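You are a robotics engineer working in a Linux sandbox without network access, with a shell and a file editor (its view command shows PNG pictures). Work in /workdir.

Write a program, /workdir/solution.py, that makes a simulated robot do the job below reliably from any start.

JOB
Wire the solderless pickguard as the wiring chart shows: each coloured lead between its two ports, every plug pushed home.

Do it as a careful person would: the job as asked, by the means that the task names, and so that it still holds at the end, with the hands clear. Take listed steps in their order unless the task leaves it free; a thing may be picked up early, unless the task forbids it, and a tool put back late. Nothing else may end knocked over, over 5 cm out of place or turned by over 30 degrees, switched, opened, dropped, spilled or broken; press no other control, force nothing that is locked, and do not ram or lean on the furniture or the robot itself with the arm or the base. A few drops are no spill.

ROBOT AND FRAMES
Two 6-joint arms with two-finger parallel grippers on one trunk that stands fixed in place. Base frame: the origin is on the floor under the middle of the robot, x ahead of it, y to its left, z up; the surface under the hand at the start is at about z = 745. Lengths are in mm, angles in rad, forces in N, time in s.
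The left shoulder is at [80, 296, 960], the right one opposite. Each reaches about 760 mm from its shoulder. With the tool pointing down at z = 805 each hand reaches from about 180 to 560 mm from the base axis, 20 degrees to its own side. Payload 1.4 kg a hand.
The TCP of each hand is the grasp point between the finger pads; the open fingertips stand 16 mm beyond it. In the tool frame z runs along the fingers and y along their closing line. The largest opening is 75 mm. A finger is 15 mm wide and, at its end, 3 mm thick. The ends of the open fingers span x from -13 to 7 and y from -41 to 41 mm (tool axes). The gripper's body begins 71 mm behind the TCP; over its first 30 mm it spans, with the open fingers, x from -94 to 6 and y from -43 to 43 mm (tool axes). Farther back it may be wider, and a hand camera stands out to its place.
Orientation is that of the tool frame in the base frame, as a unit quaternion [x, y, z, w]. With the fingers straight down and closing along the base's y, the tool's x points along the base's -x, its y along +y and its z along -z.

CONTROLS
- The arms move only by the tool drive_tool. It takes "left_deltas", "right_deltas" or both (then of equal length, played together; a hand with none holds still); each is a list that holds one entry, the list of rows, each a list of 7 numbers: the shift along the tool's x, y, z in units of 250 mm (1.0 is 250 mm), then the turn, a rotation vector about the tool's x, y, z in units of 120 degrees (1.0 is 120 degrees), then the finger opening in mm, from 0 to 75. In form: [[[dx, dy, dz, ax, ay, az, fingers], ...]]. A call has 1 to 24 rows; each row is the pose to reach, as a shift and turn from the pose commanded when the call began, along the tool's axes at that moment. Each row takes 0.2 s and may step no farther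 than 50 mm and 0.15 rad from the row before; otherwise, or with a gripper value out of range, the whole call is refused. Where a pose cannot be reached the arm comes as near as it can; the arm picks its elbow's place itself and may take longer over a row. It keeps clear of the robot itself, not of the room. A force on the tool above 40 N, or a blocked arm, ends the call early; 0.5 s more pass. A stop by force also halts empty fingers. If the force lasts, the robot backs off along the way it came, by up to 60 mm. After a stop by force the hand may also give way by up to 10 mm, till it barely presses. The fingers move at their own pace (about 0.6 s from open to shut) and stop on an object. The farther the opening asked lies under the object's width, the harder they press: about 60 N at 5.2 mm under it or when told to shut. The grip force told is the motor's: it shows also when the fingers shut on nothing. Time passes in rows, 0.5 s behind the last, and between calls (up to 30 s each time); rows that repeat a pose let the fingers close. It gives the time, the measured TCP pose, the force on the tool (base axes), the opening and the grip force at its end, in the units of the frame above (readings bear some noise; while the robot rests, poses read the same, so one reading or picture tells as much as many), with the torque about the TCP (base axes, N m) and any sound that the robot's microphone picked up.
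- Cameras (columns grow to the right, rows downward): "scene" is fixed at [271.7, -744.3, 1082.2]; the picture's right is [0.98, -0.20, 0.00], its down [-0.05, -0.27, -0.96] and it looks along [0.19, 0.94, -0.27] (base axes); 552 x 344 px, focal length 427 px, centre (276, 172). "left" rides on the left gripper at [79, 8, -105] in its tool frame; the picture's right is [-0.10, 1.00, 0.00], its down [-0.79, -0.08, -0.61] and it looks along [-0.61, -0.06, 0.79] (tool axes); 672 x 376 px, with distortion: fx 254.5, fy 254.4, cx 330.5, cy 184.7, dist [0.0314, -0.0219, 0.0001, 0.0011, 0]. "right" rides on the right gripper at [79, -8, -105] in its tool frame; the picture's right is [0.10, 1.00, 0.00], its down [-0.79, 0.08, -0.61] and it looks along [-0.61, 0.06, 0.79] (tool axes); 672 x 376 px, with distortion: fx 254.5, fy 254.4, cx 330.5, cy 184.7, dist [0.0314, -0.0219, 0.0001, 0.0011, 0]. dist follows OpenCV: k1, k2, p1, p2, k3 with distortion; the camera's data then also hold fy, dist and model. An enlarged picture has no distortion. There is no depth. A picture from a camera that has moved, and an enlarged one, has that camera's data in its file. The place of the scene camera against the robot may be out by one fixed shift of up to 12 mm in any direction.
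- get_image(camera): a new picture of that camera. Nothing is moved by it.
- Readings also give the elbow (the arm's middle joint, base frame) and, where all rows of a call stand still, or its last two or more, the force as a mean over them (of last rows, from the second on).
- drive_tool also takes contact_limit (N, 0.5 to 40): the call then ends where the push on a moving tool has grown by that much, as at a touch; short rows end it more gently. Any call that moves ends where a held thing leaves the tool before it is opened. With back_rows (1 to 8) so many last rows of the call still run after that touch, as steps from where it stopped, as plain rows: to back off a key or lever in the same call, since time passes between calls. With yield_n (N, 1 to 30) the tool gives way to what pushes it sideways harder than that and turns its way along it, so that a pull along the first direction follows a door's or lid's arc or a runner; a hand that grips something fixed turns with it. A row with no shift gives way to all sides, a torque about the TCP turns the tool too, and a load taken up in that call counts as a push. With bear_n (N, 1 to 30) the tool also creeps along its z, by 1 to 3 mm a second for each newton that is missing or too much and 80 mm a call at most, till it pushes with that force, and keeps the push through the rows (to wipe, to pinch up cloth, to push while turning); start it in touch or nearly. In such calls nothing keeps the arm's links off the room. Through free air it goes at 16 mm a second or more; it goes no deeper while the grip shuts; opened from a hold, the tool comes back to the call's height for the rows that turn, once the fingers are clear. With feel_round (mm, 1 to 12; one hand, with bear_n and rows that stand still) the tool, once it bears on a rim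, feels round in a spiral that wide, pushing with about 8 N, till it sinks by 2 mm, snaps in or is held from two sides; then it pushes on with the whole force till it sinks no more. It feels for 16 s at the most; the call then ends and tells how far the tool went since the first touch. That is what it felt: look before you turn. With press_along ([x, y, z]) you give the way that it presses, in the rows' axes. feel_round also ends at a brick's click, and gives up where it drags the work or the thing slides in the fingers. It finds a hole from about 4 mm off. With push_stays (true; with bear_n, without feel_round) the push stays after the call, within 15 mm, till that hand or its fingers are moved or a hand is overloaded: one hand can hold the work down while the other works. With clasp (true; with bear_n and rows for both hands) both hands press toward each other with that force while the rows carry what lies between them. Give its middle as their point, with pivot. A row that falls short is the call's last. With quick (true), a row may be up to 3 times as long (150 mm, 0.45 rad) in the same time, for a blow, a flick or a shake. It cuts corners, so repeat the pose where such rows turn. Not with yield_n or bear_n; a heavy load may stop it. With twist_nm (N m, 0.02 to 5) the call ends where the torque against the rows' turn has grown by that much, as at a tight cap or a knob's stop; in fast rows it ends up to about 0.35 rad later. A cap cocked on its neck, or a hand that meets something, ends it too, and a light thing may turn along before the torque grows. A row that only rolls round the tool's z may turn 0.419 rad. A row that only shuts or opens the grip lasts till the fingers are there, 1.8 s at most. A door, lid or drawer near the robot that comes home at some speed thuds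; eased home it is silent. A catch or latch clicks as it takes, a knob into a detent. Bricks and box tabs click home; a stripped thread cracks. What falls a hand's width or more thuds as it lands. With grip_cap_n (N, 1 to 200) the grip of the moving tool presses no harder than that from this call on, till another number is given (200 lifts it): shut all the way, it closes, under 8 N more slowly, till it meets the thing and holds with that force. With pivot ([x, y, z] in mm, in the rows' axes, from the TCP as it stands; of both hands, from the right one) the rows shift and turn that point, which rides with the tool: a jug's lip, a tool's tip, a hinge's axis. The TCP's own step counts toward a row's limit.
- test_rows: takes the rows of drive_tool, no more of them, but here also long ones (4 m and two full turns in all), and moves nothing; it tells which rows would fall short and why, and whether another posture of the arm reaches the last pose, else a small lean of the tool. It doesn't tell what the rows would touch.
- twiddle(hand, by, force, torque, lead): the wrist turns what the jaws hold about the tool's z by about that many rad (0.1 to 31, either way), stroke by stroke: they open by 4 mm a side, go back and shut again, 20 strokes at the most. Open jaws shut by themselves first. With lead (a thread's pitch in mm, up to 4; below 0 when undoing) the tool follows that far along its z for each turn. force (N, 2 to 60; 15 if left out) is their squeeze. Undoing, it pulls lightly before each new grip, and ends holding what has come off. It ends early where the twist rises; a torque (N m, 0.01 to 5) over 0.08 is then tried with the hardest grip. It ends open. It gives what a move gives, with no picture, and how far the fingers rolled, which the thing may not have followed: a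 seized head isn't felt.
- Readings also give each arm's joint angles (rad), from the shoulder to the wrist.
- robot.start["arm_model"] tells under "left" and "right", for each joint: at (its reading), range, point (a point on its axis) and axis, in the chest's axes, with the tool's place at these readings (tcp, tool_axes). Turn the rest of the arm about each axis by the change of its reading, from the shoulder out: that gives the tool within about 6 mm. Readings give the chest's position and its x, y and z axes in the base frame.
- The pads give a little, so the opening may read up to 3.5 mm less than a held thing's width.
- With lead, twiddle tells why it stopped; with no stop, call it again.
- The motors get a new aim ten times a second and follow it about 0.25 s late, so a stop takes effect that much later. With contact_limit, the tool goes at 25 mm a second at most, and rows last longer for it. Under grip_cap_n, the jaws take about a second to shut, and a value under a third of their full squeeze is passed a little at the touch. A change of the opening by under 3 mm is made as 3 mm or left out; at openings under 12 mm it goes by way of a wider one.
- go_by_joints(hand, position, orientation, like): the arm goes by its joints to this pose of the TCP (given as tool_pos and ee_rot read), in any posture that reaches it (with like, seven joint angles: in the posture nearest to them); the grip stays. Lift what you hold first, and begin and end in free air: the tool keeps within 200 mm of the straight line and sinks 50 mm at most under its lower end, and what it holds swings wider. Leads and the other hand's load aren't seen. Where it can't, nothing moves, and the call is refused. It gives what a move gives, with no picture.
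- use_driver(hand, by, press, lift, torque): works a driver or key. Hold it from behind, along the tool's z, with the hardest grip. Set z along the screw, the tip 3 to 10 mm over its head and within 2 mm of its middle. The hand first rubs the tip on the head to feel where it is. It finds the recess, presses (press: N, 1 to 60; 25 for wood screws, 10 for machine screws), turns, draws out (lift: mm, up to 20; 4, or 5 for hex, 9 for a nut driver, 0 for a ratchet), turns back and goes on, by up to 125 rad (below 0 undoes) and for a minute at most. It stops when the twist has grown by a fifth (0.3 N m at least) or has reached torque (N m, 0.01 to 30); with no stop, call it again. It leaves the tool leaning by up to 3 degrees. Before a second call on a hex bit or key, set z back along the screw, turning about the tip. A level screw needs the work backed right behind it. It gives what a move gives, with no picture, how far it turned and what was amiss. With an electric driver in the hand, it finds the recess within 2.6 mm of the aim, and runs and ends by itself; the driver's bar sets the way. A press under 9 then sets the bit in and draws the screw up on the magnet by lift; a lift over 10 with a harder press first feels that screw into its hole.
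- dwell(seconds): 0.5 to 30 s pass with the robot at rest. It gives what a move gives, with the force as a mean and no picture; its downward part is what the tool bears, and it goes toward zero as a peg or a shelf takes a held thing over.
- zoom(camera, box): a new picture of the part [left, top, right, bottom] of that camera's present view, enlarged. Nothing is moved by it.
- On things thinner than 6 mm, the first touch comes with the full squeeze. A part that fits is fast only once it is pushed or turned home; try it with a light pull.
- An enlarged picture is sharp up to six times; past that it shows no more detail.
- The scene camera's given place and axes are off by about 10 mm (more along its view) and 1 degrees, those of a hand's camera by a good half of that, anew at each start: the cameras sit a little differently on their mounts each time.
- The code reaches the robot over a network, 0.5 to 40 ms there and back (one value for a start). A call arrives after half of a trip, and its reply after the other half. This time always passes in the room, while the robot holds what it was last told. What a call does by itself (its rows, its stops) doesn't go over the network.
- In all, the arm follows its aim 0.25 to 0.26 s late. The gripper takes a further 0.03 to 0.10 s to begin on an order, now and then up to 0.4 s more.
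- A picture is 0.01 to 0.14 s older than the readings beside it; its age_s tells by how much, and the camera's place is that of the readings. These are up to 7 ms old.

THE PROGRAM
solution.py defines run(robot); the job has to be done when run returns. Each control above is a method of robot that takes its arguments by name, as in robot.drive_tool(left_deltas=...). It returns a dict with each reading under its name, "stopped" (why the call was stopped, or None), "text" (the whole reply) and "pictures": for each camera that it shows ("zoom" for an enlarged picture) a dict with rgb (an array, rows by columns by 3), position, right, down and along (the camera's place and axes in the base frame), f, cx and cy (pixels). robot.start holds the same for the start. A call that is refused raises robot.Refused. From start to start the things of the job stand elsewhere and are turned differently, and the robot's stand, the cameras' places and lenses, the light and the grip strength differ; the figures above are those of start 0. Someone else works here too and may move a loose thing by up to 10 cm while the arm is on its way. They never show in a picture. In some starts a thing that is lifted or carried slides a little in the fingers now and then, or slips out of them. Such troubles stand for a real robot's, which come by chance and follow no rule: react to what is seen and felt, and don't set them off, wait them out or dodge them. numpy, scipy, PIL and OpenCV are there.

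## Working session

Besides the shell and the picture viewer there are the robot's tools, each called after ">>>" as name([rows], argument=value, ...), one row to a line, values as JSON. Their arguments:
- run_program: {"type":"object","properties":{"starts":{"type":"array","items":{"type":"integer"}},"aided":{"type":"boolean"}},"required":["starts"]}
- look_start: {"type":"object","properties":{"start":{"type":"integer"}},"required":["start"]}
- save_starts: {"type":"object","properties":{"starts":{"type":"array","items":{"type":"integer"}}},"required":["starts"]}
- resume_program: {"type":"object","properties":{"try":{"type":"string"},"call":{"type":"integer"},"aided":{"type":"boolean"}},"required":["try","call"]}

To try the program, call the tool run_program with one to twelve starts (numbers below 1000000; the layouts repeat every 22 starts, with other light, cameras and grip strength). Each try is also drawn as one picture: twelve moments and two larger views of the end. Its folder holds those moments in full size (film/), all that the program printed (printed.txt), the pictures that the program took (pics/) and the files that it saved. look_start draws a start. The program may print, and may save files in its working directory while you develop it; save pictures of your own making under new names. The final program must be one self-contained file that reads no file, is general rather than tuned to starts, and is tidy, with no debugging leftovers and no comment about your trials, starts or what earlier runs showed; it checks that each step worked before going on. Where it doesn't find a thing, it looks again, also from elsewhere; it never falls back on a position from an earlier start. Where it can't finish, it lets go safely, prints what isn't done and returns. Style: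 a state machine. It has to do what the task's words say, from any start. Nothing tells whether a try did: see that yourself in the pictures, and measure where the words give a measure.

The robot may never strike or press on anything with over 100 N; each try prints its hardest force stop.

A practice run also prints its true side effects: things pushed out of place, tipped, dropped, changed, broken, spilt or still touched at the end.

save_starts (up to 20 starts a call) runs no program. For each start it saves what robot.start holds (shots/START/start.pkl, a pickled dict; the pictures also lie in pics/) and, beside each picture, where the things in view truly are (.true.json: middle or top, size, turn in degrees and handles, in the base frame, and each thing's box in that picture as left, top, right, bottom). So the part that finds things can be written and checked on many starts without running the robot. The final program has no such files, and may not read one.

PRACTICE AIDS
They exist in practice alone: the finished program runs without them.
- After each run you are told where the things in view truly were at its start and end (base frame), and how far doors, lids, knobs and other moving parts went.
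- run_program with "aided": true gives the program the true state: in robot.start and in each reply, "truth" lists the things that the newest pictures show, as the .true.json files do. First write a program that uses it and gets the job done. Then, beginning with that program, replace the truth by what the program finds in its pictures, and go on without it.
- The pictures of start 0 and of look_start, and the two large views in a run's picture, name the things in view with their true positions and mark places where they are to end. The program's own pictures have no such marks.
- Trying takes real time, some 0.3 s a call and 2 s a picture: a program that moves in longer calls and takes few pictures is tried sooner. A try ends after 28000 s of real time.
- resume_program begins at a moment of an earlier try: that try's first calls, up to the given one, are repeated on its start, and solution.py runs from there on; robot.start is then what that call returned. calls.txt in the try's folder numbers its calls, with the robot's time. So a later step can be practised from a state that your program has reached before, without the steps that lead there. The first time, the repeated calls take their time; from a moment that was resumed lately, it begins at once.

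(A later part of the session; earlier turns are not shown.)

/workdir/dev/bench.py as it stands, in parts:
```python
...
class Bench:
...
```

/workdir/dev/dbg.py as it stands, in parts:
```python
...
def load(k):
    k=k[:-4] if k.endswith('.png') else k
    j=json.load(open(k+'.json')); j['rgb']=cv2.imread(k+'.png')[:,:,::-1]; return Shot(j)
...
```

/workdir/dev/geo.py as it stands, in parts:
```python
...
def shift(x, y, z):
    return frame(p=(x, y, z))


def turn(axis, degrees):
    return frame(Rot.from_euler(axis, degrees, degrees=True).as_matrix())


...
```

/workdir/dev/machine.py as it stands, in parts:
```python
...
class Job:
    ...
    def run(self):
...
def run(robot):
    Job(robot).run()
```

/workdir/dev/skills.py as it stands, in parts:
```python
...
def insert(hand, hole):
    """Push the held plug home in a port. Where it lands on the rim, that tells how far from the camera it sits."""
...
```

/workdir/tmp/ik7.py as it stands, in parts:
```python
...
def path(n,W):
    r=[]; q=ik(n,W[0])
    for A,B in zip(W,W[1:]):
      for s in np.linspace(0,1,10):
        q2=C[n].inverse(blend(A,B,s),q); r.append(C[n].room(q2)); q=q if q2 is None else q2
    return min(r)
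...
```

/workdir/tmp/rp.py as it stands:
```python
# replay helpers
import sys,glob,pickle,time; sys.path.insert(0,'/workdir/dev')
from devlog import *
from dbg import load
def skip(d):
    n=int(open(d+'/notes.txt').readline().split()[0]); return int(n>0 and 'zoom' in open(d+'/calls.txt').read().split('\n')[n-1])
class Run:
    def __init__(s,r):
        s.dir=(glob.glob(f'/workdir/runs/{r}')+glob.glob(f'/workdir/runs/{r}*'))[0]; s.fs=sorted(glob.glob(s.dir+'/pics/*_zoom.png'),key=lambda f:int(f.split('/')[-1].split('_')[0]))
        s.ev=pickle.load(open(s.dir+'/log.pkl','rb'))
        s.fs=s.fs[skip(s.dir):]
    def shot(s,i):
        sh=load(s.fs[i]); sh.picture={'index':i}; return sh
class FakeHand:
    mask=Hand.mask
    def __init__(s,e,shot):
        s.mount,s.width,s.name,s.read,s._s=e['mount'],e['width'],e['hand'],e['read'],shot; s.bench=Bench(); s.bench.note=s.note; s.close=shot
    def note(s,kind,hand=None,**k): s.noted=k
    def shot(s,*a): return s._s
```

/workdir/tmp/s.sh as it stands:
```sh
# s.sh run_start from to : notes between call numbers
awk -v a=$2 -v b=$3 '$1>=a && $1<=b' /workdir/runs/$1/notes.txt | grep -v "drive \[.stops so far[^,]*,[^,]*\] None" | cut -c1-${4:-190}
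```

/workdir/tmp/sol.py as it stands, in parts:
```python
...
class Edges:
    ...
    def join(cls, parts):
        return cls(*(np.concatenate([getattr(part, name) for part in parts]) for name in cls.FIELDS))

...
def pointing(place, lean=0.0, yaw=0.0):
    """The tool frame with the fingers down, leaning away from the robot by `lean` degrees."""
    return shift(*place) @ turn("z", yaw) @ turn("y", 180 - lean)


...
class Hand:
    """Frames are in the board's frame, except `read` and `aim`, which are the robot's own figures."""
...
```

View /workdir/tmp/m.png

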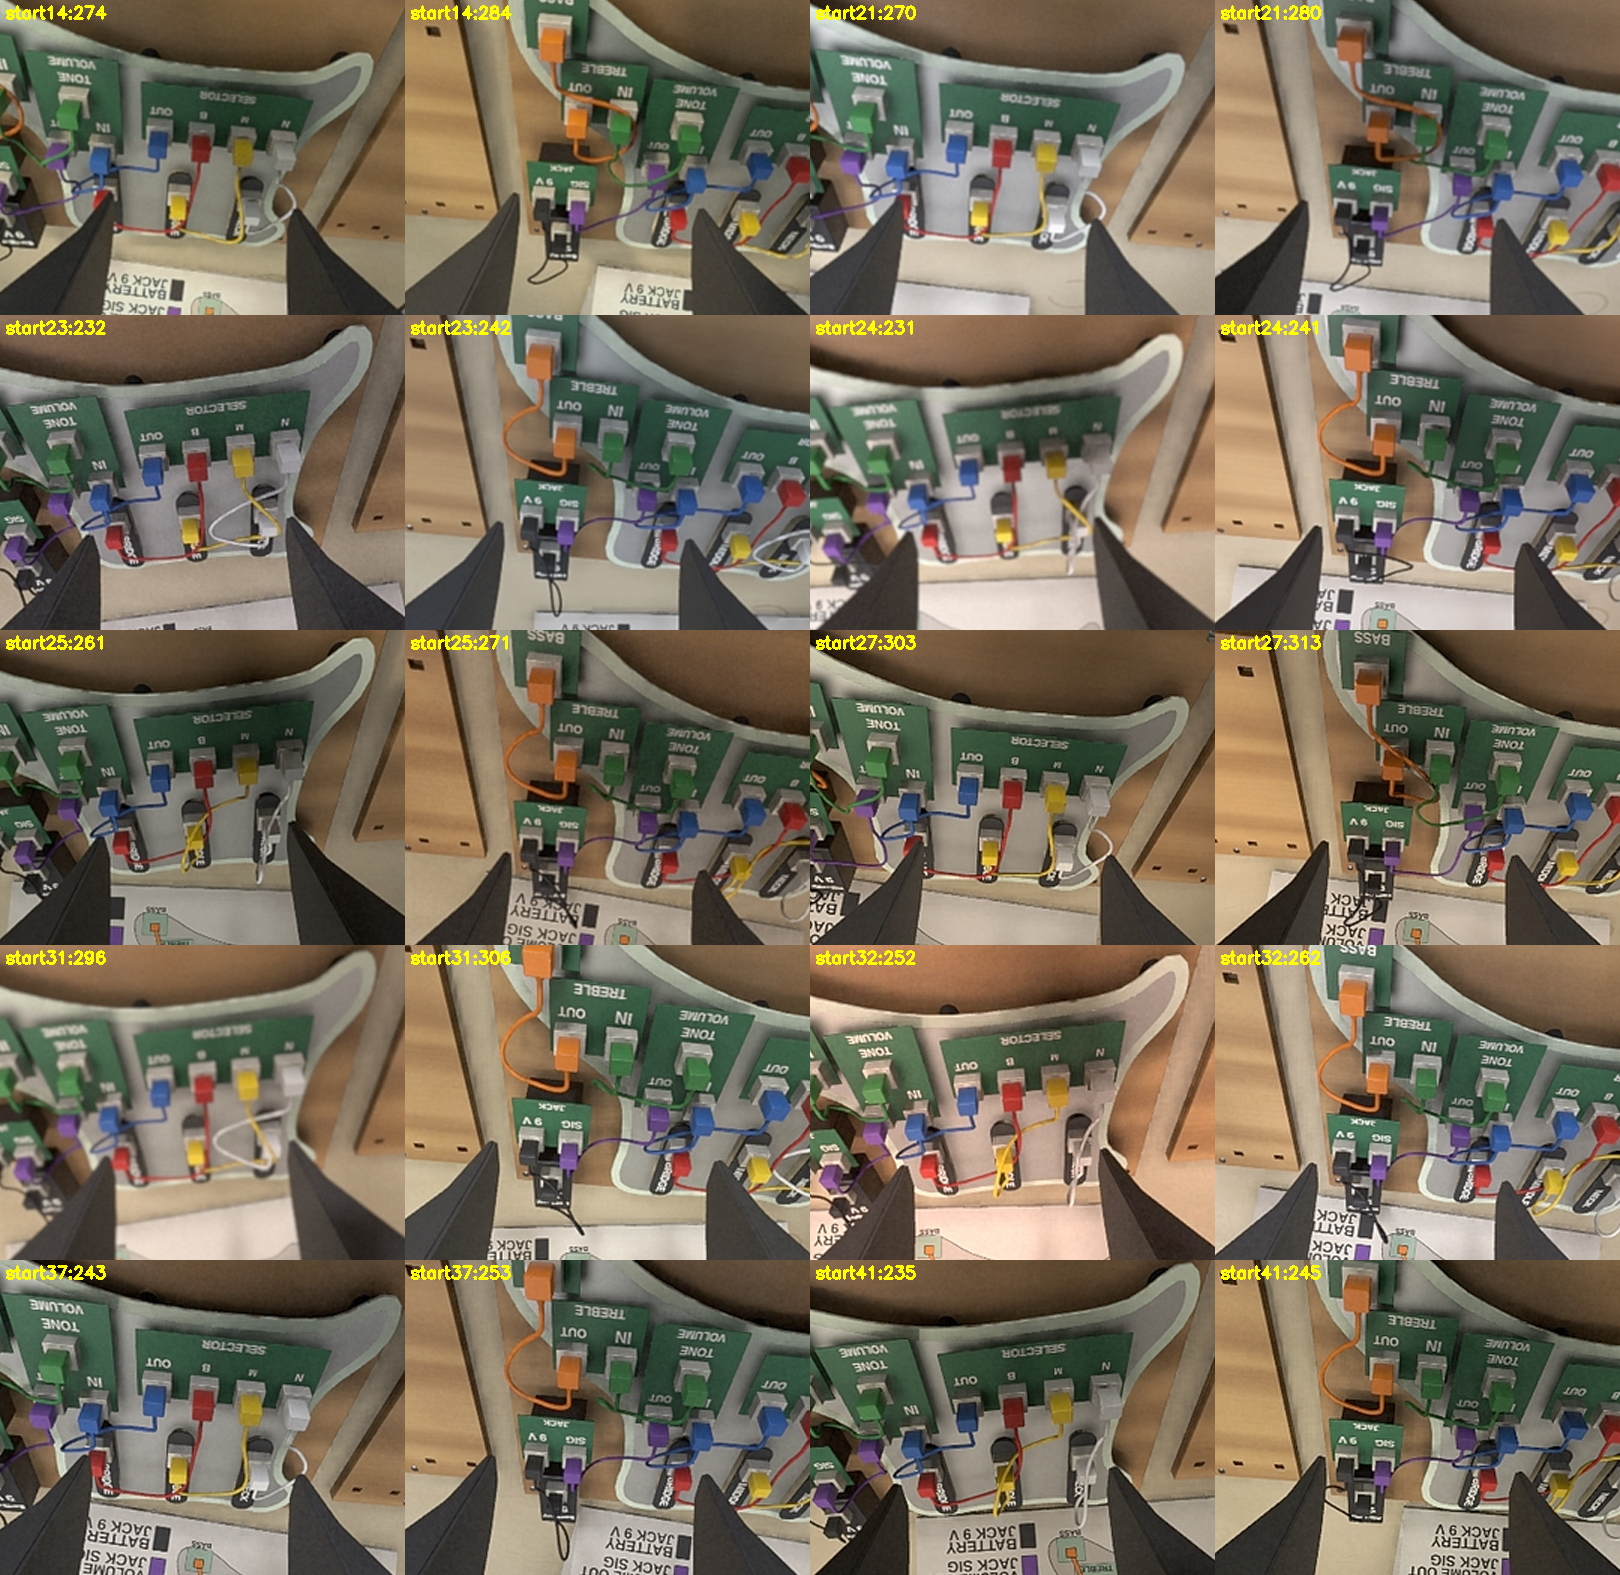

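```bash
cd /workdir/tmp; ./s.sh 031_start21 290 325 150 | grep -v "  fix"; echo; ./s.sh 031_start31 250 310 150| grep -v "  fix"; echo;  ./s.sh 031_start31 558 585 150| grep -v "  fix"; echo; ./s.sh 031_start37 531 560 150| grep -v "  fix"; echo; ./s.sh 031_start27 271 320 150| grep -v "  fix"
```

```text
294 t385.8 l     held [ 5.31  0.   20.24] lean 24.9 a 0.1 t 0.0 score 3.20 [121]
294 t385.8 l      line miss=[-1.8   0.28  3.27] F=[-0.3  0.4 -0.2]
295 t388.3 l      line miss=[ 1.28 -0.08  3.59]
296 t390.5 l      line miss=[0.72 0.17 4.19]
301 t398.7 l drive ['heard: snap', 'stopped in row 2 (left hand): the force on the tool passed its limit at 40 N (the readings are from after the stop
301 t398.7 !!!!! TROUBLE stopped in row 2 (left hand): the force on the tool passed its limit at 40 N (the readings are from after the stop); the comm
302 t398.7 SCENE 122
302 t398.7 ===== RECOVER purple ['VOLUME TONE', 'JACK SIG'] real 895 cpu 36
306 t403.5 l drive ['heard: pop'] None F [ 2.1 -2.2  0.6] w 10.9
306 t403.5 ===== SEAT purple ['VOLUME TONE', 'JACK SIG'] real 902 cpu 36
312 t406.9 l     held [ 5.44  0.   20.18] lean 25.9 a -0.0 t 1.0 score 3.22 [126]
312 t406.9 l      line miss=[0.34 0.71 3.28] F=[ 0.9 -1.5  0.4]
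313 t409.4 l      line miss=[ 0.15 -0.22  3.48]
314 t411.6 l      line miss=[ 0.64 -0.32  3.9 ]
316 t416.7 l drive ['heard: snap'] None F [-0.3 -0.7 10.9] w 10.9
319 t419.9 l      push depth=27 force=21.1 snapped=True
322 t421.2 l     held [ 5.29  0.   20.15] lean 25.4 a -0.1 t -0.5 score 2.28 [128]
322 t421.2 l      sunk nose=[ 0.28 -0.08 -7.48] F=[-3.1  3.4  5.5]
324 t424.2 ===== CHOOSE purple ['VOLUME TONE', 'JACK SIG'] real 946 cpu 37
324 t424.2 ===== WALK purple ['VOLUME TONE', 'JACK SIG'] real 946 cpu 37

252 t324.5 l     held [ 1.8   0.   22.15] lean 16.6 a -0.0 t 0.0 score 3.40 [106]
252 t324.5 l      line miss=[-2.98 -2.    1.9 ] F=[ 2.1 -1.2  0.6]
255 t326.9 l     held [ 1.73  0.   22.17] lean 16.1 a -0.0 t -0.5 score 3.45 [108]
255 t326.9 l      line miss=[1.49 0.44 5.11] F=[ 0.5 -1.   0.3]
256 t329.4 l      line miss=[0.38 1.13 2.84]
262 t339.1 l      push depth=31 force=28.0 snapped=False
263 t340.2 l drive ['heard: snap', 'stopped in row 3 (left hand): the force on the tool passed its limit at 40 N (the readings are from after the stop
263 t340.2 !!!!! TROUBLE stopped in row 3 (left hand): the force on the tool passed its limit at 40 N (the readings are from after the stop); the comm
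264 t340.2 SCENE 109
264 t340.2 ===== RECOVER purple ['VOLUME OUT', 'JACK SIG'] real 777 cpu 33
266 t342.5 ===== LOWER purple ['VOLUME OUT', 'JACK SIG'] real 781 cpu 33
267 t343.9 l drive ['heard: pop'] None F [ 2.9 -1.8  0.7] w 10.9
271 t345.4 ===== SEAT purple ['VOLUME OUT', 'JACK SIG'] real 795 cpu 34
276 t348.9 l     held [ 2.09  0.   22.13] lean 18.1 a 0.1 t 2.0 score 3.38 [115]
276 t348.9 l      line miss=[-1.9  -1.59  1.43] F=[-0.9  1.4  0.4]
277 t351.4 l      line miss=[ 1.48 -0.07  4.74]
278 t353.6 l      line miss=[ 1.14 -0.59  4.4 ]
284 t363.5 l drive ['heard: snap', 'stopped in row 3 (left hand): the force on the tool passed its limit at 40 N (the readings are from after the stop
284 t363.5 !!!!! TROUBLE stopped in row 3 (left hand): the force on the tool passed its limit at 40 N (the readings are from after the stop); the comm
285 t363.5 SCENE 116
285 t363.5 ===== RECOVER purple ['VOLUME OUT', 'JACK SIG'] real 835 cpu 34
287 t365.8 ===== LOWER purple ['VOLUME OUT', 'JACK SIG'] real 839 cpu 34
288 t367.2 l drive ['heard: pop'] None F [ 1.1 -0.7  0. ] w 10.9
292 t368.7 ===== SEAT purple ['VOLUME OUT', 'JACK SIG'] real 851 cpu 35
297 t372.2 l     held [ 1.63  0.   22.04] lean 16.6 a -0.3 t -1.5 score 3.29 [122]
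297 t372.2 l      line miss=[ 0.42 -3.01  3.73] F=[-2.   2.3 -0.1]
300 t374.7 l     held [ 1.71  0.   22.09] lean 16.6 a 0.1 t 0.0 score 3.12 [124]
300 t374.7 l      line miss=[-0.5   1.85 -0.86] F=[ 3.1 -4.  -0.2]
303 t377.2 l     held [ 1.7   0.   22.02] lean 17.1 a -0.1 t 0.5 score 3.38 [126]
303 t377.2 l      line miss=[-0.3   2.19  2.43] F=[ 1.6 -1.1  0.3]
309 t387.2 l      push depth=31 force=27.2 snapped=False
310 t389.1 l drive ['heard: snap'] None F [ 0.9  0.5 -0.8] w 10.9

563 t716.6 l     held [ 2.8   0.   20.43] lean 11.0 a -0.0 t 0.0 score 3.51 [228]
563 t716.6 l      line miss=[ 0.46 -1.26  3.04] F=[0.6 0.2 0. ]
564 t719.1 l      line miss=[-0.24  0.26  2.72]
565 t721.3 l      line miss=[ 0.04 -0.34  3.11]
568 t727.8 l drive ['heard: snap', 'stopped in row 2 (left hand): the force on the tool passed its limit at 40 N (the readings are from after the stop
568 t727.8 !!!!! TROUBLE stopped in row 2 (left hand): the force on the tool passed its limit at 40 N (the readings are from after the stop); the comm
569 t727.8 SCENE 229
569 t727.8 ===== RECOVER yellow ['SELECTOR M', 'MIDDLE'] real 1579 cpu 66
573 t732.6 l drive ['heard: pop'] None F [ 0.2 -0.1 -0.9] w 10.9
573 t732.6 ===== SEAT yellow ['SELECTOR M', 'MIDDLE'] real 1586 cpu 66
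580 t741.6 l     held [ 2.8   0.   20.43] lean 11.0 a -0.0 t 0.0 score 3.53 [233]
580 t741.6 l      line miss=[-0.6  -0.73  2.98] F=[ 0.9 -0.7  0.6]
581 t744.1 l      line miss=[0.1  0.79 2.18]
582 t746.2 l      line miss=[ 1.25 -0.27  3.05]
584 t751.4 l drive ['heard: snap'] None F [-1.4  1.4 11.5] w 10.9
585 t752.5 l      push depth=19 force=18.1 snapped=True

535 t706.3 l     held [ 0.54  0.   18.42] lean 11.6 a -0.1 t -1.0 score 3.52 [223]
535 t706.3 l      line miss=[-1.75 -0.65  4.16] F=[ 0.  -0.2  1. ]
536 t708.5 l      line miss=[0.28 1.23 1.2 ]
537 t710.6 l      line miss=[ 0.99 -0.95  3.16]
540 t716.9 l drive ['heard: snap', 'stopped in row 2 (left hand): the force on the tool passed its limit at 40 N (the readings are from after the stop
540 t716.9 !!!!! TROUBLE stopped in row 2 (left hand): the force on the tool passed its limit at 40 N (the readings are from after the stop); the comm
541 t716.9 SCENE 224
541 t716.9 ===== RECOVER blue ['SELECTOR OUT', 'VOLUME IN'] real 1602 cpu 74
543 t719.2 ===== LOWER blue ['SELECTOR OUT', 'VOLUME IN'] real 1605 cpu 74
544 t720.5 l drive ['heard: pop'] None F [ 1.6 -1.7 -0.6] w 10.8
548 t721.8 ===== SEAT blue ['SELECTOR OUT', 'VOLUME IN'] real 1615 cpu 75
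553 t725.2 l     held [ 0.47  0.   18.44] lean 11.1 a -0.0 t -0.5 score 3.51 [230]
553 t725.2 l      line miss=[-1.18 -1.34  3.8 ] F=[-1.   0.   1.4]
554 t727.6 l      line miss=[0.32 0.05 4.01]
555 t729.7 l      line miss=[0.64 0.32 3.93]
558 t735.7 l      push depth=19 force=28.0 snapped=False

276 t359.2 l     held [ 4.27  0.   20.32] lean 25.3 a 0.2 t 1.0 score 3.26 [117]
276 t359.2 l      line miss=[-2.56  1.61  1.48] F=[-1.2 -0.3  0.7]
279 t361.7 l     held [ 4.13  0.   20.39] lean 24.3 a -0.0 t -1.0 score 3.00 [119]
279 t361.7 l      line miss=[ 1.96 -1.23  6.04] F=[ 0.6 -1.4  0.1]
282 t364.2 l     held [ 4.35  0.   20.38] lean 25.3 a 0.1 t 1.0 score 3.30 [121]
282 t364.2 l      line miss=[ 1.18 -1.03  5.62] F=[-1.8  2.4 -1. ]
287 t372.8 l      push depth=27 force=27.2 snapped=False
290 t374.6 l     held [ 4.27  0.   20.32] lean 25.3 a -0.1 t 0.0 score 3.42 [123]
290 t374.6 l      sunk nose=[-0.17 -0.81 -0.32] F=[-3.4  3.2  1.4]
294 t378.2 l     held [ 4.14  0.01 20.21] lean 23.3 a -0.0 t -2.0 score 3.30 [125]
294 t378.2 l      line miss=[ 0.65 -1.04  4.79] F=[ 1.1 -0.7  0.3]
300 t387.6 l      push depth=31 force=27.3 snapped=False
301 t388.5 l drive ['heard: snap', 'stopped in row 2 (left hand): the force on the tool passed its limit at 40 N (the readings are from after the stop
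301 t388.5 !!!!! TROUBLE stopped in row 2 (left hand): the force on the tool passed its limit at 40 N (the readings are from after the stop); the comm
302 t388.5 SCENE 126
302 t388.5 ===== RECOVER purple ['VOLUME IN', 'JACK SIG'] real 910 cpu 35
306 t393.3 l drive ['heard: pop'] None F [-1.8  1.4 -0.3] w 10.8
306 t393.3 ===== SEAT purple ['VOLUME IN', 'JACK SIG'] real 917 cpu 35
312 t396.8 l     held [ 4.05  0.01 20.15] lean 23.3 a -0.1 t 0.0 score 3.22 [130]
312 t396.8 l      line miss=[-2.59  0.85 -0.32] F=[-0.8  0.2  0.7]
315 t399.3 l     held [ 4.05  0.01 20.15] lean 23.3 a -0.0 t 0.0 score 3.23 [132]
315 t399.3 l      line miss=[0.8  0.8  1.36] F=[-0.5  1.8  0.5]
316 t401.6 l      line miss=[1.5  1.27 2.69]
```

```bash
cd /workdir/tmp; cat t3.py; grep -n "=====\|TROUBLE\|loose\|arrange\|SCENE" ../runs/030_start6/notes.txt | grep -A42 "TAKE red" | head -48 | cut -d: -f2- | cut -c1-180; echo; grep "=====\|TROUBLE\|loose\|arrange\|SCENE" ../runs/027_start13/notes.txt | head -40 | cut -c1-180
```

```text
from tr import *
for r in sys.argv[1:]:
    R=Run(r); snaps=pickle.load(open(R.dir+'/snaps.pkl','rb')); base=pickle.loads(snaps[max(snaps)])[0]['base']
    for e in R.ev:
        if e['kind']=='loose' and e['colour'] in('red','purple') and e['frame'][2,3]>300:
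            F=inv(base)@e['frame']; print(r,e['n'],e['pics'],e['hand'],F[:3,3],'x',F[:3,0],'y',F[:3,1],'z',F[:3,2])
181 t237.7 ===== TAKE red ['SELECTOR B', 'BRIDGE'] real 419 cpu 25
189 t242.8 ===== TAKE red ['SELECTOR B', 'BRIDGE'] real 428 cpu 26
202 t256.1 ===== LIFT red ['SELECTOR B', 'BRIDGE'] real 447 cpu 27
204 t261.7 ===== CATCH red ['SELECTOR B', 'BRIDGE'] real 457 cpu 27
207 t269.2 r     loose  [ 35.9   91.79 440.87] up [  9.41 -44.03] yaw 162 share 0.78 289 [87] merit 1.23 off 83 deg [-4.52  5.6   2.76]
207 t269.2 r      arrange lean=28 motion=[-50.   -40.   -90.     0.     0.    -0.79]
210 t278.8 r     loose  [-11.28  50.34 346.12] up [-30.44 -39.67] yaw 129 share 0.82 229 [88] merit 1.26 off 17 deg [ 4.81 -1.93 -0.87]
212 t280.8 r     loose  [-11.26  50.15 346.34] up [-30.21 -39.88] yaw 129 share 0.85 228 [89] merit 1.31 off 1 deg [-0.17  0.17 -0.17]
214 t282.6 r     loose  [-11.57  50.35 346.44] up [-30.12 -40.02] yaw 130 share 0.89 222 [90] merit 1.26 off 0 deg [0.06 0.22 0.31]
216 t285.3 r     loose  [-10.91  49.96 346.32] up [-30.11 -39.96] yaw 129 share 0.88 239 [91] merit 1.25 off 1 deg [-0.21 -0.43 -0.61]
223 t297.1 ===== CATCH red ['SELECTOR B', 'BRIDGE'] real 527 cpu 35
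226 t304.2 l     loose  [  54.58 -159.97  477.86] up [-45.27 -15.57] yaw -91 share 0.69 246 [93] merit 1.17 off 110 deg [25.43  6.61 39.82]
226 t304.2 !!!!! TROUBLE the red plug hangs out of reach
227 t304.2 SCENE 94
227 t304.2 ===== RECOVER red ['SELECTOR B', 'BRIDGE'] real 554 cpu 40
232 t317.8 ===== LIFT red ['SELECTOR B', 'BRIDGE'] real 565 cpu 40
232 t317.8 ===== CATCH red ['SELECTOR B', 'BRIDGE'] real 565 cpu 40
235 t322.4 l     loose  [  53.97 -164.15  434.33] up [-37.9   20.81] yaw -117 share 0.67 192 [95] merit 1.07 off 111 deg [23.05  5.11 39.46]
235 t322.4 !!!!! TROUBLE the red plug hangs out of reach
236 t322.4 SCENE 96
236 t322.4 ===== RECOVER red ['SELECTOR B', 'BRIDGE'] real 582 cpu 45
241 t336.3 ===== LIFT red ['SELECTOR B', 'BRIDGE'] real 590 cpu 45
241 t336.3 ===== CATCH red ['SELECTOR B', 'BRIDGE'] real 590 cpu 45
245 t346.8 l     loose  [  79.78 -210.05  482.04] up [-3.26 40.  ] yaw 102 share 0.69 173 [97] merit 1.04 off 52 deg [26.47 32.96 21.62]
245 t346.8 !!!!! TROUBLE the red plug hangs out of reach
246 t346.8 SCENE 98
246 t346.8 ===== RECOVER red ['SELECTOR B', 'BRIDGE'] real 620 cpu 50
251 t360.6 ===== LIFT red ['SELECTOR B', 'BRIDGE'] real 629 cpu 50
251 t360.6 ===== CATCH red ['SELECTOR B', 'BRIDGE'] real 629 cpu 50
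255 t370.9 l     loose  [  65.44 -163.37  440.23] up [-10.41 -56.16] yaw 171 share 0.51 284 [99] merit 0.96 off 161 deg [33.94 -1.29 45.39]
255 t370.9 !!!!! TROUBLE the red plug hangs out of reach
256 t370.9 SCENE 100
256 t370.9 ===== RECOVER red ['SELECTOR B', 'BRIDGE'] real 656 cpu 53
261 t383.0 ===== LIFT red ['SELECTOR B', 'BRIDGE'] real 666 cpu 53
261 t383.0 ===== CATCH red ['SELECTOR B', 'BRIDGE'] real 666 cpu 53
264 t387.7 l     loose  [  56.5  -152.97  470.95] up [-44.98  -2.57] yaw -103 share 0.68 248 [101] merit 1.11 off 107 deg [31.39  3.21 30.6 ]
264 t387.7 !!!!! TROUBLE the red plug hangs out of reach
265 t387.7 SCENE 102
265 t387.7 ===== RECOVER red ['SELECTOR B', 'BRIDGE'] real 686 cpu 59
270 t401.9 ===== LIFT red ['SELECTOR B', 'BRIDGE'] real 695 cpu 59
270 t401.9 ===== CATCH red ['SELECTOR B', 'BRIDGE'] real 695 cpu 59
274 t412.3 l     loose  [  80.28 -209.91  441.93] up [-4.26 40.44] yaw 100 share 0.63 203 [103] merit 0.99 off 51 deg [24.67 31.41 23.18]
274 t412.3 !!!!! TROUBLE the red plug hangs out of reach
275 t412.3 SCENE 104

0 t0.0 ===== CALIBRATE None [] real 0 cpu 0
3 t2.2 ===== LOCATE None [] real 5 cpu 0
6 t4.2 ===== SURVEY None [] real 9 cpu 1
9 t5.9 ===== CHOOSE None [] real 13 cpu 1
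9 t5.9 ===== TAKE purple ['VOLUME OUT', 'JACK SIG'] real 13 cpu 1
18 t12.4 ===== TAKE purple ['VOLUME OUT', 'JACK SIG'] real 26 cpu 2
26 t17.6 ===== TAKE purple ['VOLUME OUT', 'JACK SIG'] real 36 cpu 3
26 t17.6 ===== FETCH purple ['VOLUME OUT', 'JACK SIG'] real 36 cpu 3
31 t21.0 r     loose  [ -78.51 -314.39   29.47] up [-37.53  11.24] yaw -14 share 0.70 220 [18] merit 1.11 off 45 deg [ -0.5   12.44 -11.56]
32 t21.0 r     loose  [  69.01 -347.24    7.57] up [-47.41  11.09] yaw 173 share 0.73 194 [19] merit 1.08 off 171 deg [-1.42  7.41 -5.28]
33 t21.0 r     loose  [ 48.73 191.86  53.03] up [-19.46 -44.37] yaw 79 share 0.97 30 [20] merit 0.98 off 91 deg [-60.15  12.26 -46.77]
38 t29.5 r     loose  [ -84.21 -312.89   20.67] up [13.05 -2.37] yaw -15 share 0.64 242 [23] merit 1.05 off 56 deg [  0.49 -10.     3.46]
40 t32.8 r     loose  [ -83.06 -313.17   20.8 ] up [ 2.75 -0.66] yaw -15 share 0.66 190 [24] merit 1.01 off 11 deg [-0.08  1.03  0.61]
42 t34.5 r     loose  [ -85.21 -312.96   21.14] up [12.51 -2.51] yaw -16 share 0.68 247 [25] merit 1.03 off 10 deg [-0.15 -1.51 -1.59]
43 t36.4 ===== LIFT purple ['VOLUME OUT', 'JACK SIG'] real 72 cpu 12
44 t36.4 SCENE 26
46 t41.8 ===== CATCH purple ['VOLUME OUT', 'JACK SIG'] real 85 cpu 12
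49 t50.3 l     loose  [ 102.97 -161.24  462.12] up [-30.83  20.11] yaw 143 share 0.59 215 [27] merit 0.92 off 56 deg [25.43  8.77  9.87]
49 t50.3 !!!!! TROUBLE the purple plug hangs out of reach
50 t50.3 SCENE 28
50 t50.3 ===== RECOVER purple ['VOLUME OUT', 'JACK SIG'] real 123 cpu 18
55 t64.6 ===== LIFT purple ['VOLUME OUT', 'JACK SIG'] real 137 cpu 18
56 t64.6 SCENE 29
56 t64.6 ===== CATCH purple ['VOLUME OUT', 'JACK SIG'] real 138 cpu 18
59 t69.5 l     loose  [ 102.67 -161.68  416.88] up [-27.89  20.19] yaw 142 share 0.58 215 [30] merit 0.94 off 58 deg [26.07  7.45  8.12]
59 t69.5 !!!!! TROUBLE the purple plug hangs out of reach
60 t69.5 SCENE 31
60 t69.5 ===== RECOVER purple ['VOLUME OUT', 'JACK SIG'] real 162 cpu 23
65 t83.6 ===== LIFT purple ['VOLUME OUT', 'JACK SIG'] real 177 cpu 23
66 t83.6 SCENE 32
66 t83.6 ===== CATCH purple ['VOLUME OUT', 'JACK SIG'] real 178 cpu 23
70 t93.9 l     loose  [ 105.49 -256.44  493.27] up [-19.04  35.57] yaw 9 share 0.42 193 [33] merit 0.50 off 122 deg [-3.29 32.03 37.83]
72 t98.2 l     loose  [ 124.2  -202.43  472.96] up [29.45  2.79] yaw -9 share 0.84 255 [34] merit 1.22 off 130 deg [38.99 43.55 -4.41]
72 t98.2 !!!!! TROUBLE the purple plug hangs out of reach
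73 t98.2 SCENE 35
73 t98.2 ===== RECOVER purple ['VOLUME OUT', 'JACK SIG'] real 227 cpu 35
78 t115.7 ===== LIFT purple ['VOLUME OUT', 'JACK SIG'] real 239 cpu 35
79 t115.7 SCENE 36
79 t115.7 ===== CATCH purple ['VOLUME OUT', 'JACK SIG'] real 240 cpu 35
83 t126.2 l     loose  [ 118.31 -185.62  424.44] up [-23.42  28.81] yaw 126 share 0.78 215 [37] merit 1.08 off 50 deg [ 26.52 -12.72  30.92]
```

```bash
cd /workdir/tmp; ./s.sh 030_start6 181 226 130 | grep "fix\|held"; RUN=030 GAMMA=.8 python mo.py 3 0.9 0 6:77,78,83,84,85,87,91,92,93,94,98,97
```

```text
183 t240.4 l   fix [-79.63 318.08 138.64] jump [-0.05 -0.76 -0.49] 0.2 deg share 0.77 765 [76] w 23.8
186 t241.8 l   fix [-82.45 318.32  55.98] jump [0.27 0.67 0.38] 0.1 deg share 0.67 462 [77, 78] w 23.8
189 t242.8 l   fix [-87.38 317.7   68.05] jump [-0.03 -1.16 -0.67] 0.2 deg share 0.72 531 [79, 80] w 23.8
191 t245.2 l   fix [ 77.13 321.46 139.54] jump [-0.38 -0.08  0.83] 0.5 deg share 0.87 207 [81] w 23.8
194 t246.7 l   fix [ 78.23 318.83  56.53] jump [-1.01  0.65  1.44] 0.5 deg share 0.78 236 [82, 83] w 23.8
196 t249.0 l   fix [ 77.5  316.36  36.71] jump [-0.47 -1.43 -0.22] 0.1 deg share 0.83 191 [84] w 23.8
198 t251.1 l   fix [ 78.67 320.09  36.65] jump [-0.22  0.16  0.5 ] 0.2 deg share 0.82 177 [85] w 23.8
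200 t253.3 l   fix [ 78.75 319.38  35.67] jump [ 0.27  0.28 -0.15] 0.2 deg share 0.80 179 [86] w 23.8
218 t287.3 r     held [ 4.83  0.   18.7 ] lean 28.0 a -0.2 t 0.5 score 3.43 [92]
```

View /workdir/tmp/m.png

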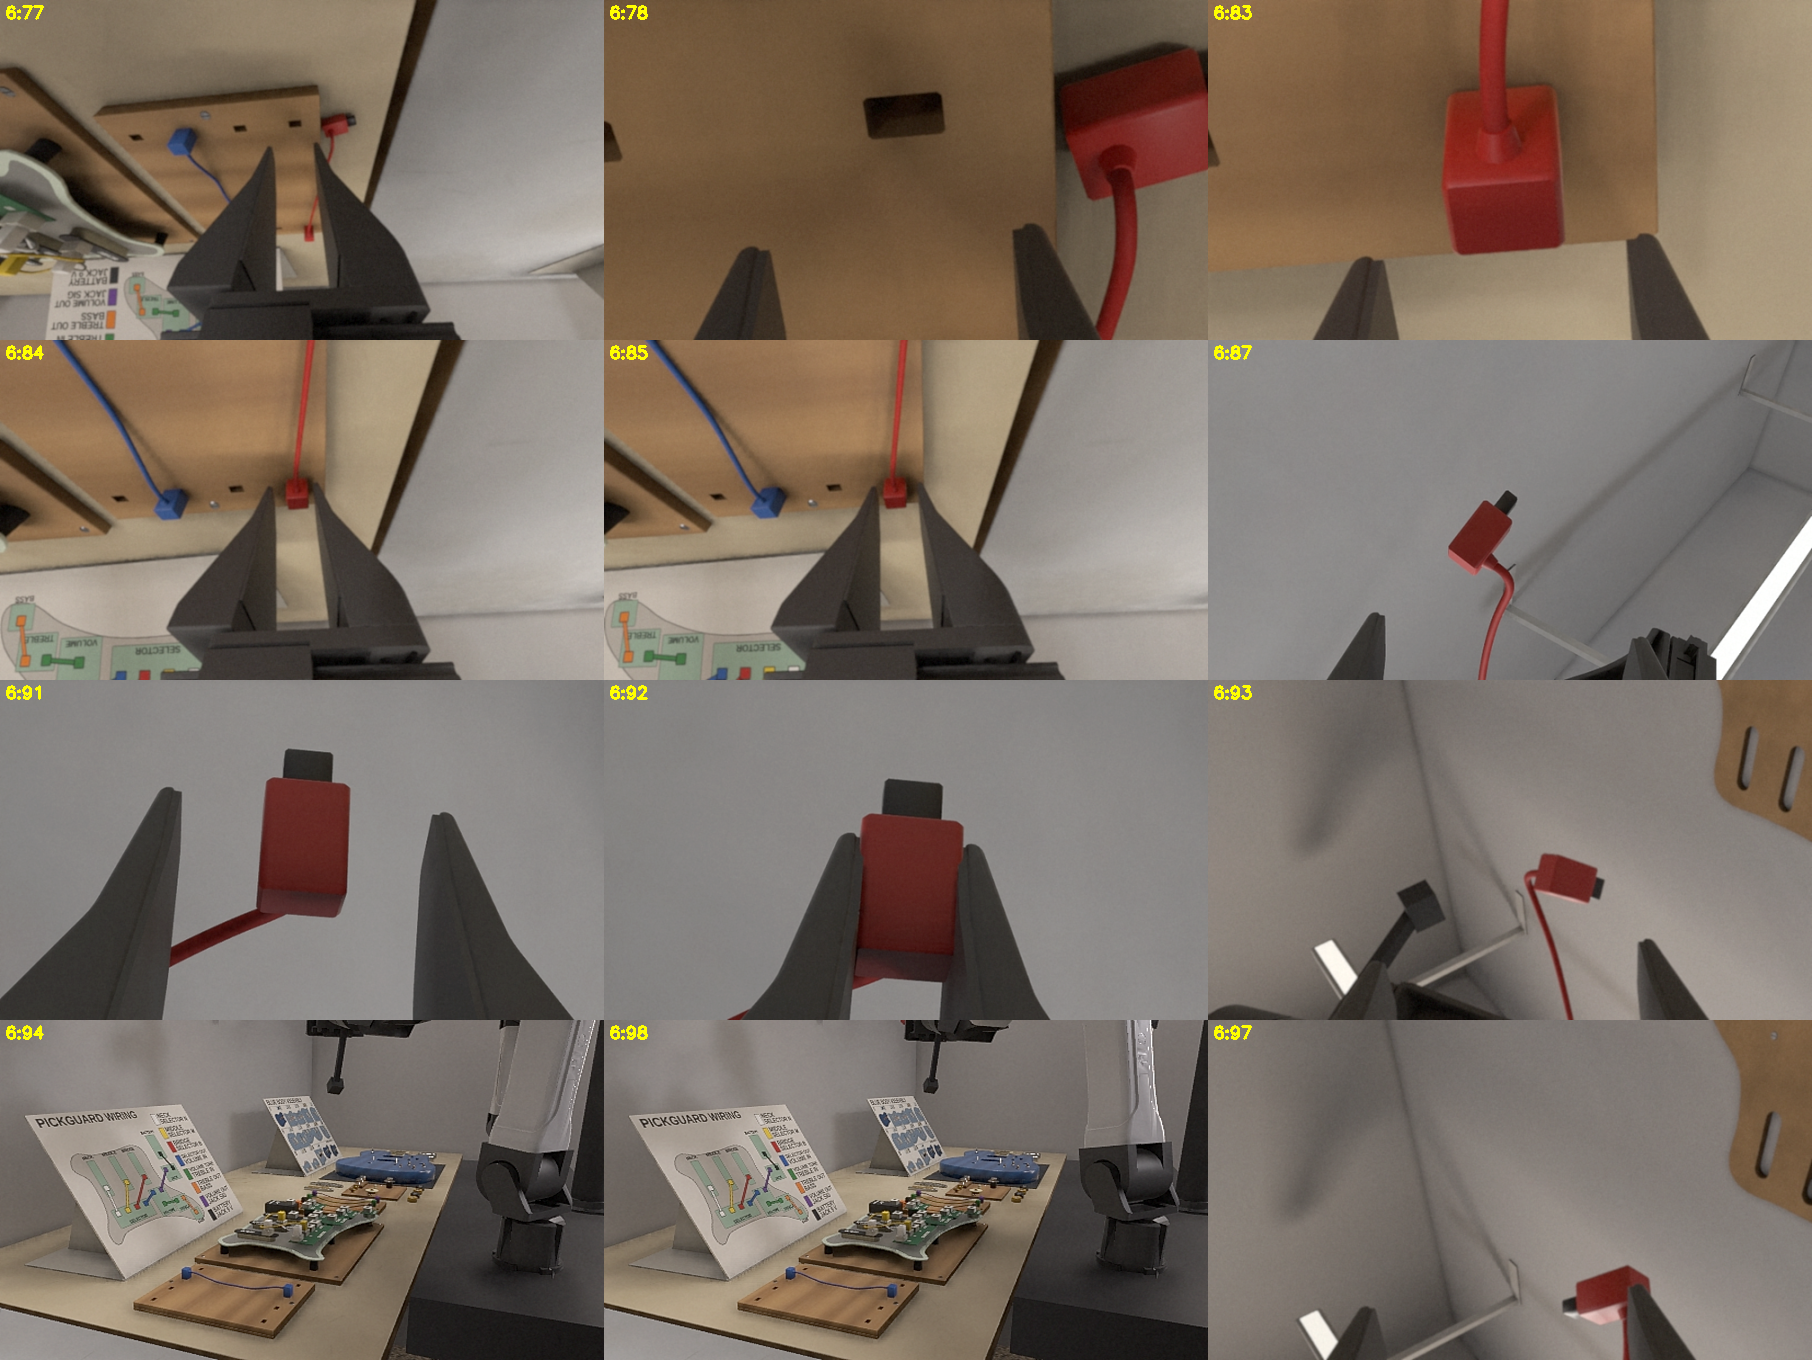

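```bash
cd /workdir/tmp; cat > hi.py <<'E'
import sys,pickle; sys.path.insert(0,'/workdir/dev')
from machine import *
np.set_printoptions(precision=2,suppress=True,linewidth=200)
class Rb: start=pickle.load(open('/workdir/shots/0/start.pkl','rb'))
b=Bench(); b.hands=[Hand(Rb,n,b) for n in('left','right')]
L,R=b.hands
q0=np.array([0.3,0.2,1.2,0,1.5,0])
def room(h,T): 
    return h.chain.room(T,q0*np.array([h.side,1,1,1,1,1]))
print('catcher (left): best room by elevation and height')
for z in (1200,1250,1300,1350,1400,1450):
    row=[]
    for el in (20,35,50,65,80,95):
        best=max((min(room(L,pointing((x,y,z),90+el,yaw)@shift(0,0,-bk)) for bk in (0,70)),x,y,yaw) for x in (300,380,460,540) for y in (-80,0,80) for yaw in (-75,-45,-20,10))
        row.append('%d:%.2f%s'%(el,best[0],best[1:]))
    print(z,*row)
print('holder (right)')
for z in (1350,1400,1450,1500,1550,1600):
    row=[]
    for el in (-12,10,30,50):
        ok=[(x,y) for x in (300,380,460,540) for y in (-80,0,80) if max(room(R,pointing((x,y,z),90+el,yaw)@turn('z',78)) for yaw in (0,20,40,60))>0.1]
        row.append('%d:%d'%(el,len(ok)))
    print(z,*row)
E
python hi.py
```

```text
catcher (left): best room by elevation and height
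1200 20:0.62(380, -80, -45) 35:0.10(300, 0, -45) 50:-1.00(540, 80, 10) 65:-1.00(540, 80, 10) 80:-1.00(540, 80, 10) 95:-1.00(540, 80, 10)
1250 20:0.83(380, -80, -45) 35:0.35(300, 0, -45) 50:-1.00(540, 80, 10) 65:-1.00(540, 80, 10) 80:-1.00(540, 80, 10) 95:-1.00(540, 80, 10)
1300 20:1.03(380, -80, -45) 35:0.55(380, 80, -45) 50:0.13(300, 80, -45) 65:-1.00(540, 80, 10) 80:-1.00(540, 80, 10) 95:-1.00(540, 80, 10)
1350 20:1.13(460, 80, -20) 35:0.75(380, 80, -45) 50:0.37(300, 80, -45) 65:-1.00(540, 80, 10) 80:-1.00(540, 80, 10) 95:-1.00(540, 80, 10)
1400 20:1.00(380, 80, -45) 35:0.94(380, 80, -45) 50:0.56(300, 80, -45) 65:0.05(540, -80, -45) 80:-1.00(540, 80, 10) 95:-1.00(540, 80, 10)
1450 20:0.79(300, 80, -45) 35:1.05(380, 80, -20) 50:0.73(300, 80, -45) 65:0.13(540, 0, -20) 80:-1.00(540, 80, 10) 95:-1.00(540, 80, 10)
holder (right)
1350 -12:7 10:12 30:12 50:12
1400 -12:1 10:11 30:12 50:12
1450 -12:0 10:6 30:11 50:11
1500 -12:0 10:1 30:8 50:9
1550 -12:0 10:0 30:3 50:6
1600 -12:0 10:0 30:0 50:3
```

```bash
cd /workdir/tmp; cat lu.py; python - <<'E'
import pickle,glob,sys,os,subprocess,numpy as np
sys.path.insert(0,'/workdir/dev')
from machine import *
args=[]
for r in ('030_start9','030_start11','031_start23','031_start31'):
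    ev=pickle.load(open(f'/workdir/runs/{r}/log.pkl','rb')); p=[]
    for e in ev:
        if e['kind']=='fix' and len(e['pics'])==2 and e['width']<12 and np.linalg.norm((e['camera']@inv(e['mount']))[:2,3]-(18,32))<8 and ('white',1,'NECK') in e['plugs']: p+=e['pics']
    args.append(r+':'+','.join(map(str,[p[0],p[1],p[-1]])))
subprocess.run(['python','mo.py','3','.8','0',*args],env=dict(os.environ,GAMMA='.7'))
E
```

```text
# lu.py RUN PORT.. : first line-up picture of each insertion in these ports
import sys,glob,re,subprocess,os
args=[]
for port in sys.argv[2:]:
  for f in sorted(glob.glob(f'/workdir/runs/{sys.argv[1]}_*/notes.txt')):
    L=open(f).read().split('\n'); want=False; p=[]
    for k,l in enumerate(L):
        m=re.search(r'===== (\w+) (\w+) (\[.*\])',l)
        if m: want=m[1]=='SEAT'; T=eval(m[3])
        if want and ' held ' in l:
            if T[l.split()[2]=='r']==port: p=[re.search(r'\[(\d+)\]$',l)[1]]
            want=False
    if p: args.append(f.split('/')[-2]+':'+','.join(p))
print(len(args))
subprocess.run(['python','mo.py','8','.5','0',*args],env=dict(os.environ,CROP='130,0,540,330',GAMMA='.6'))
```

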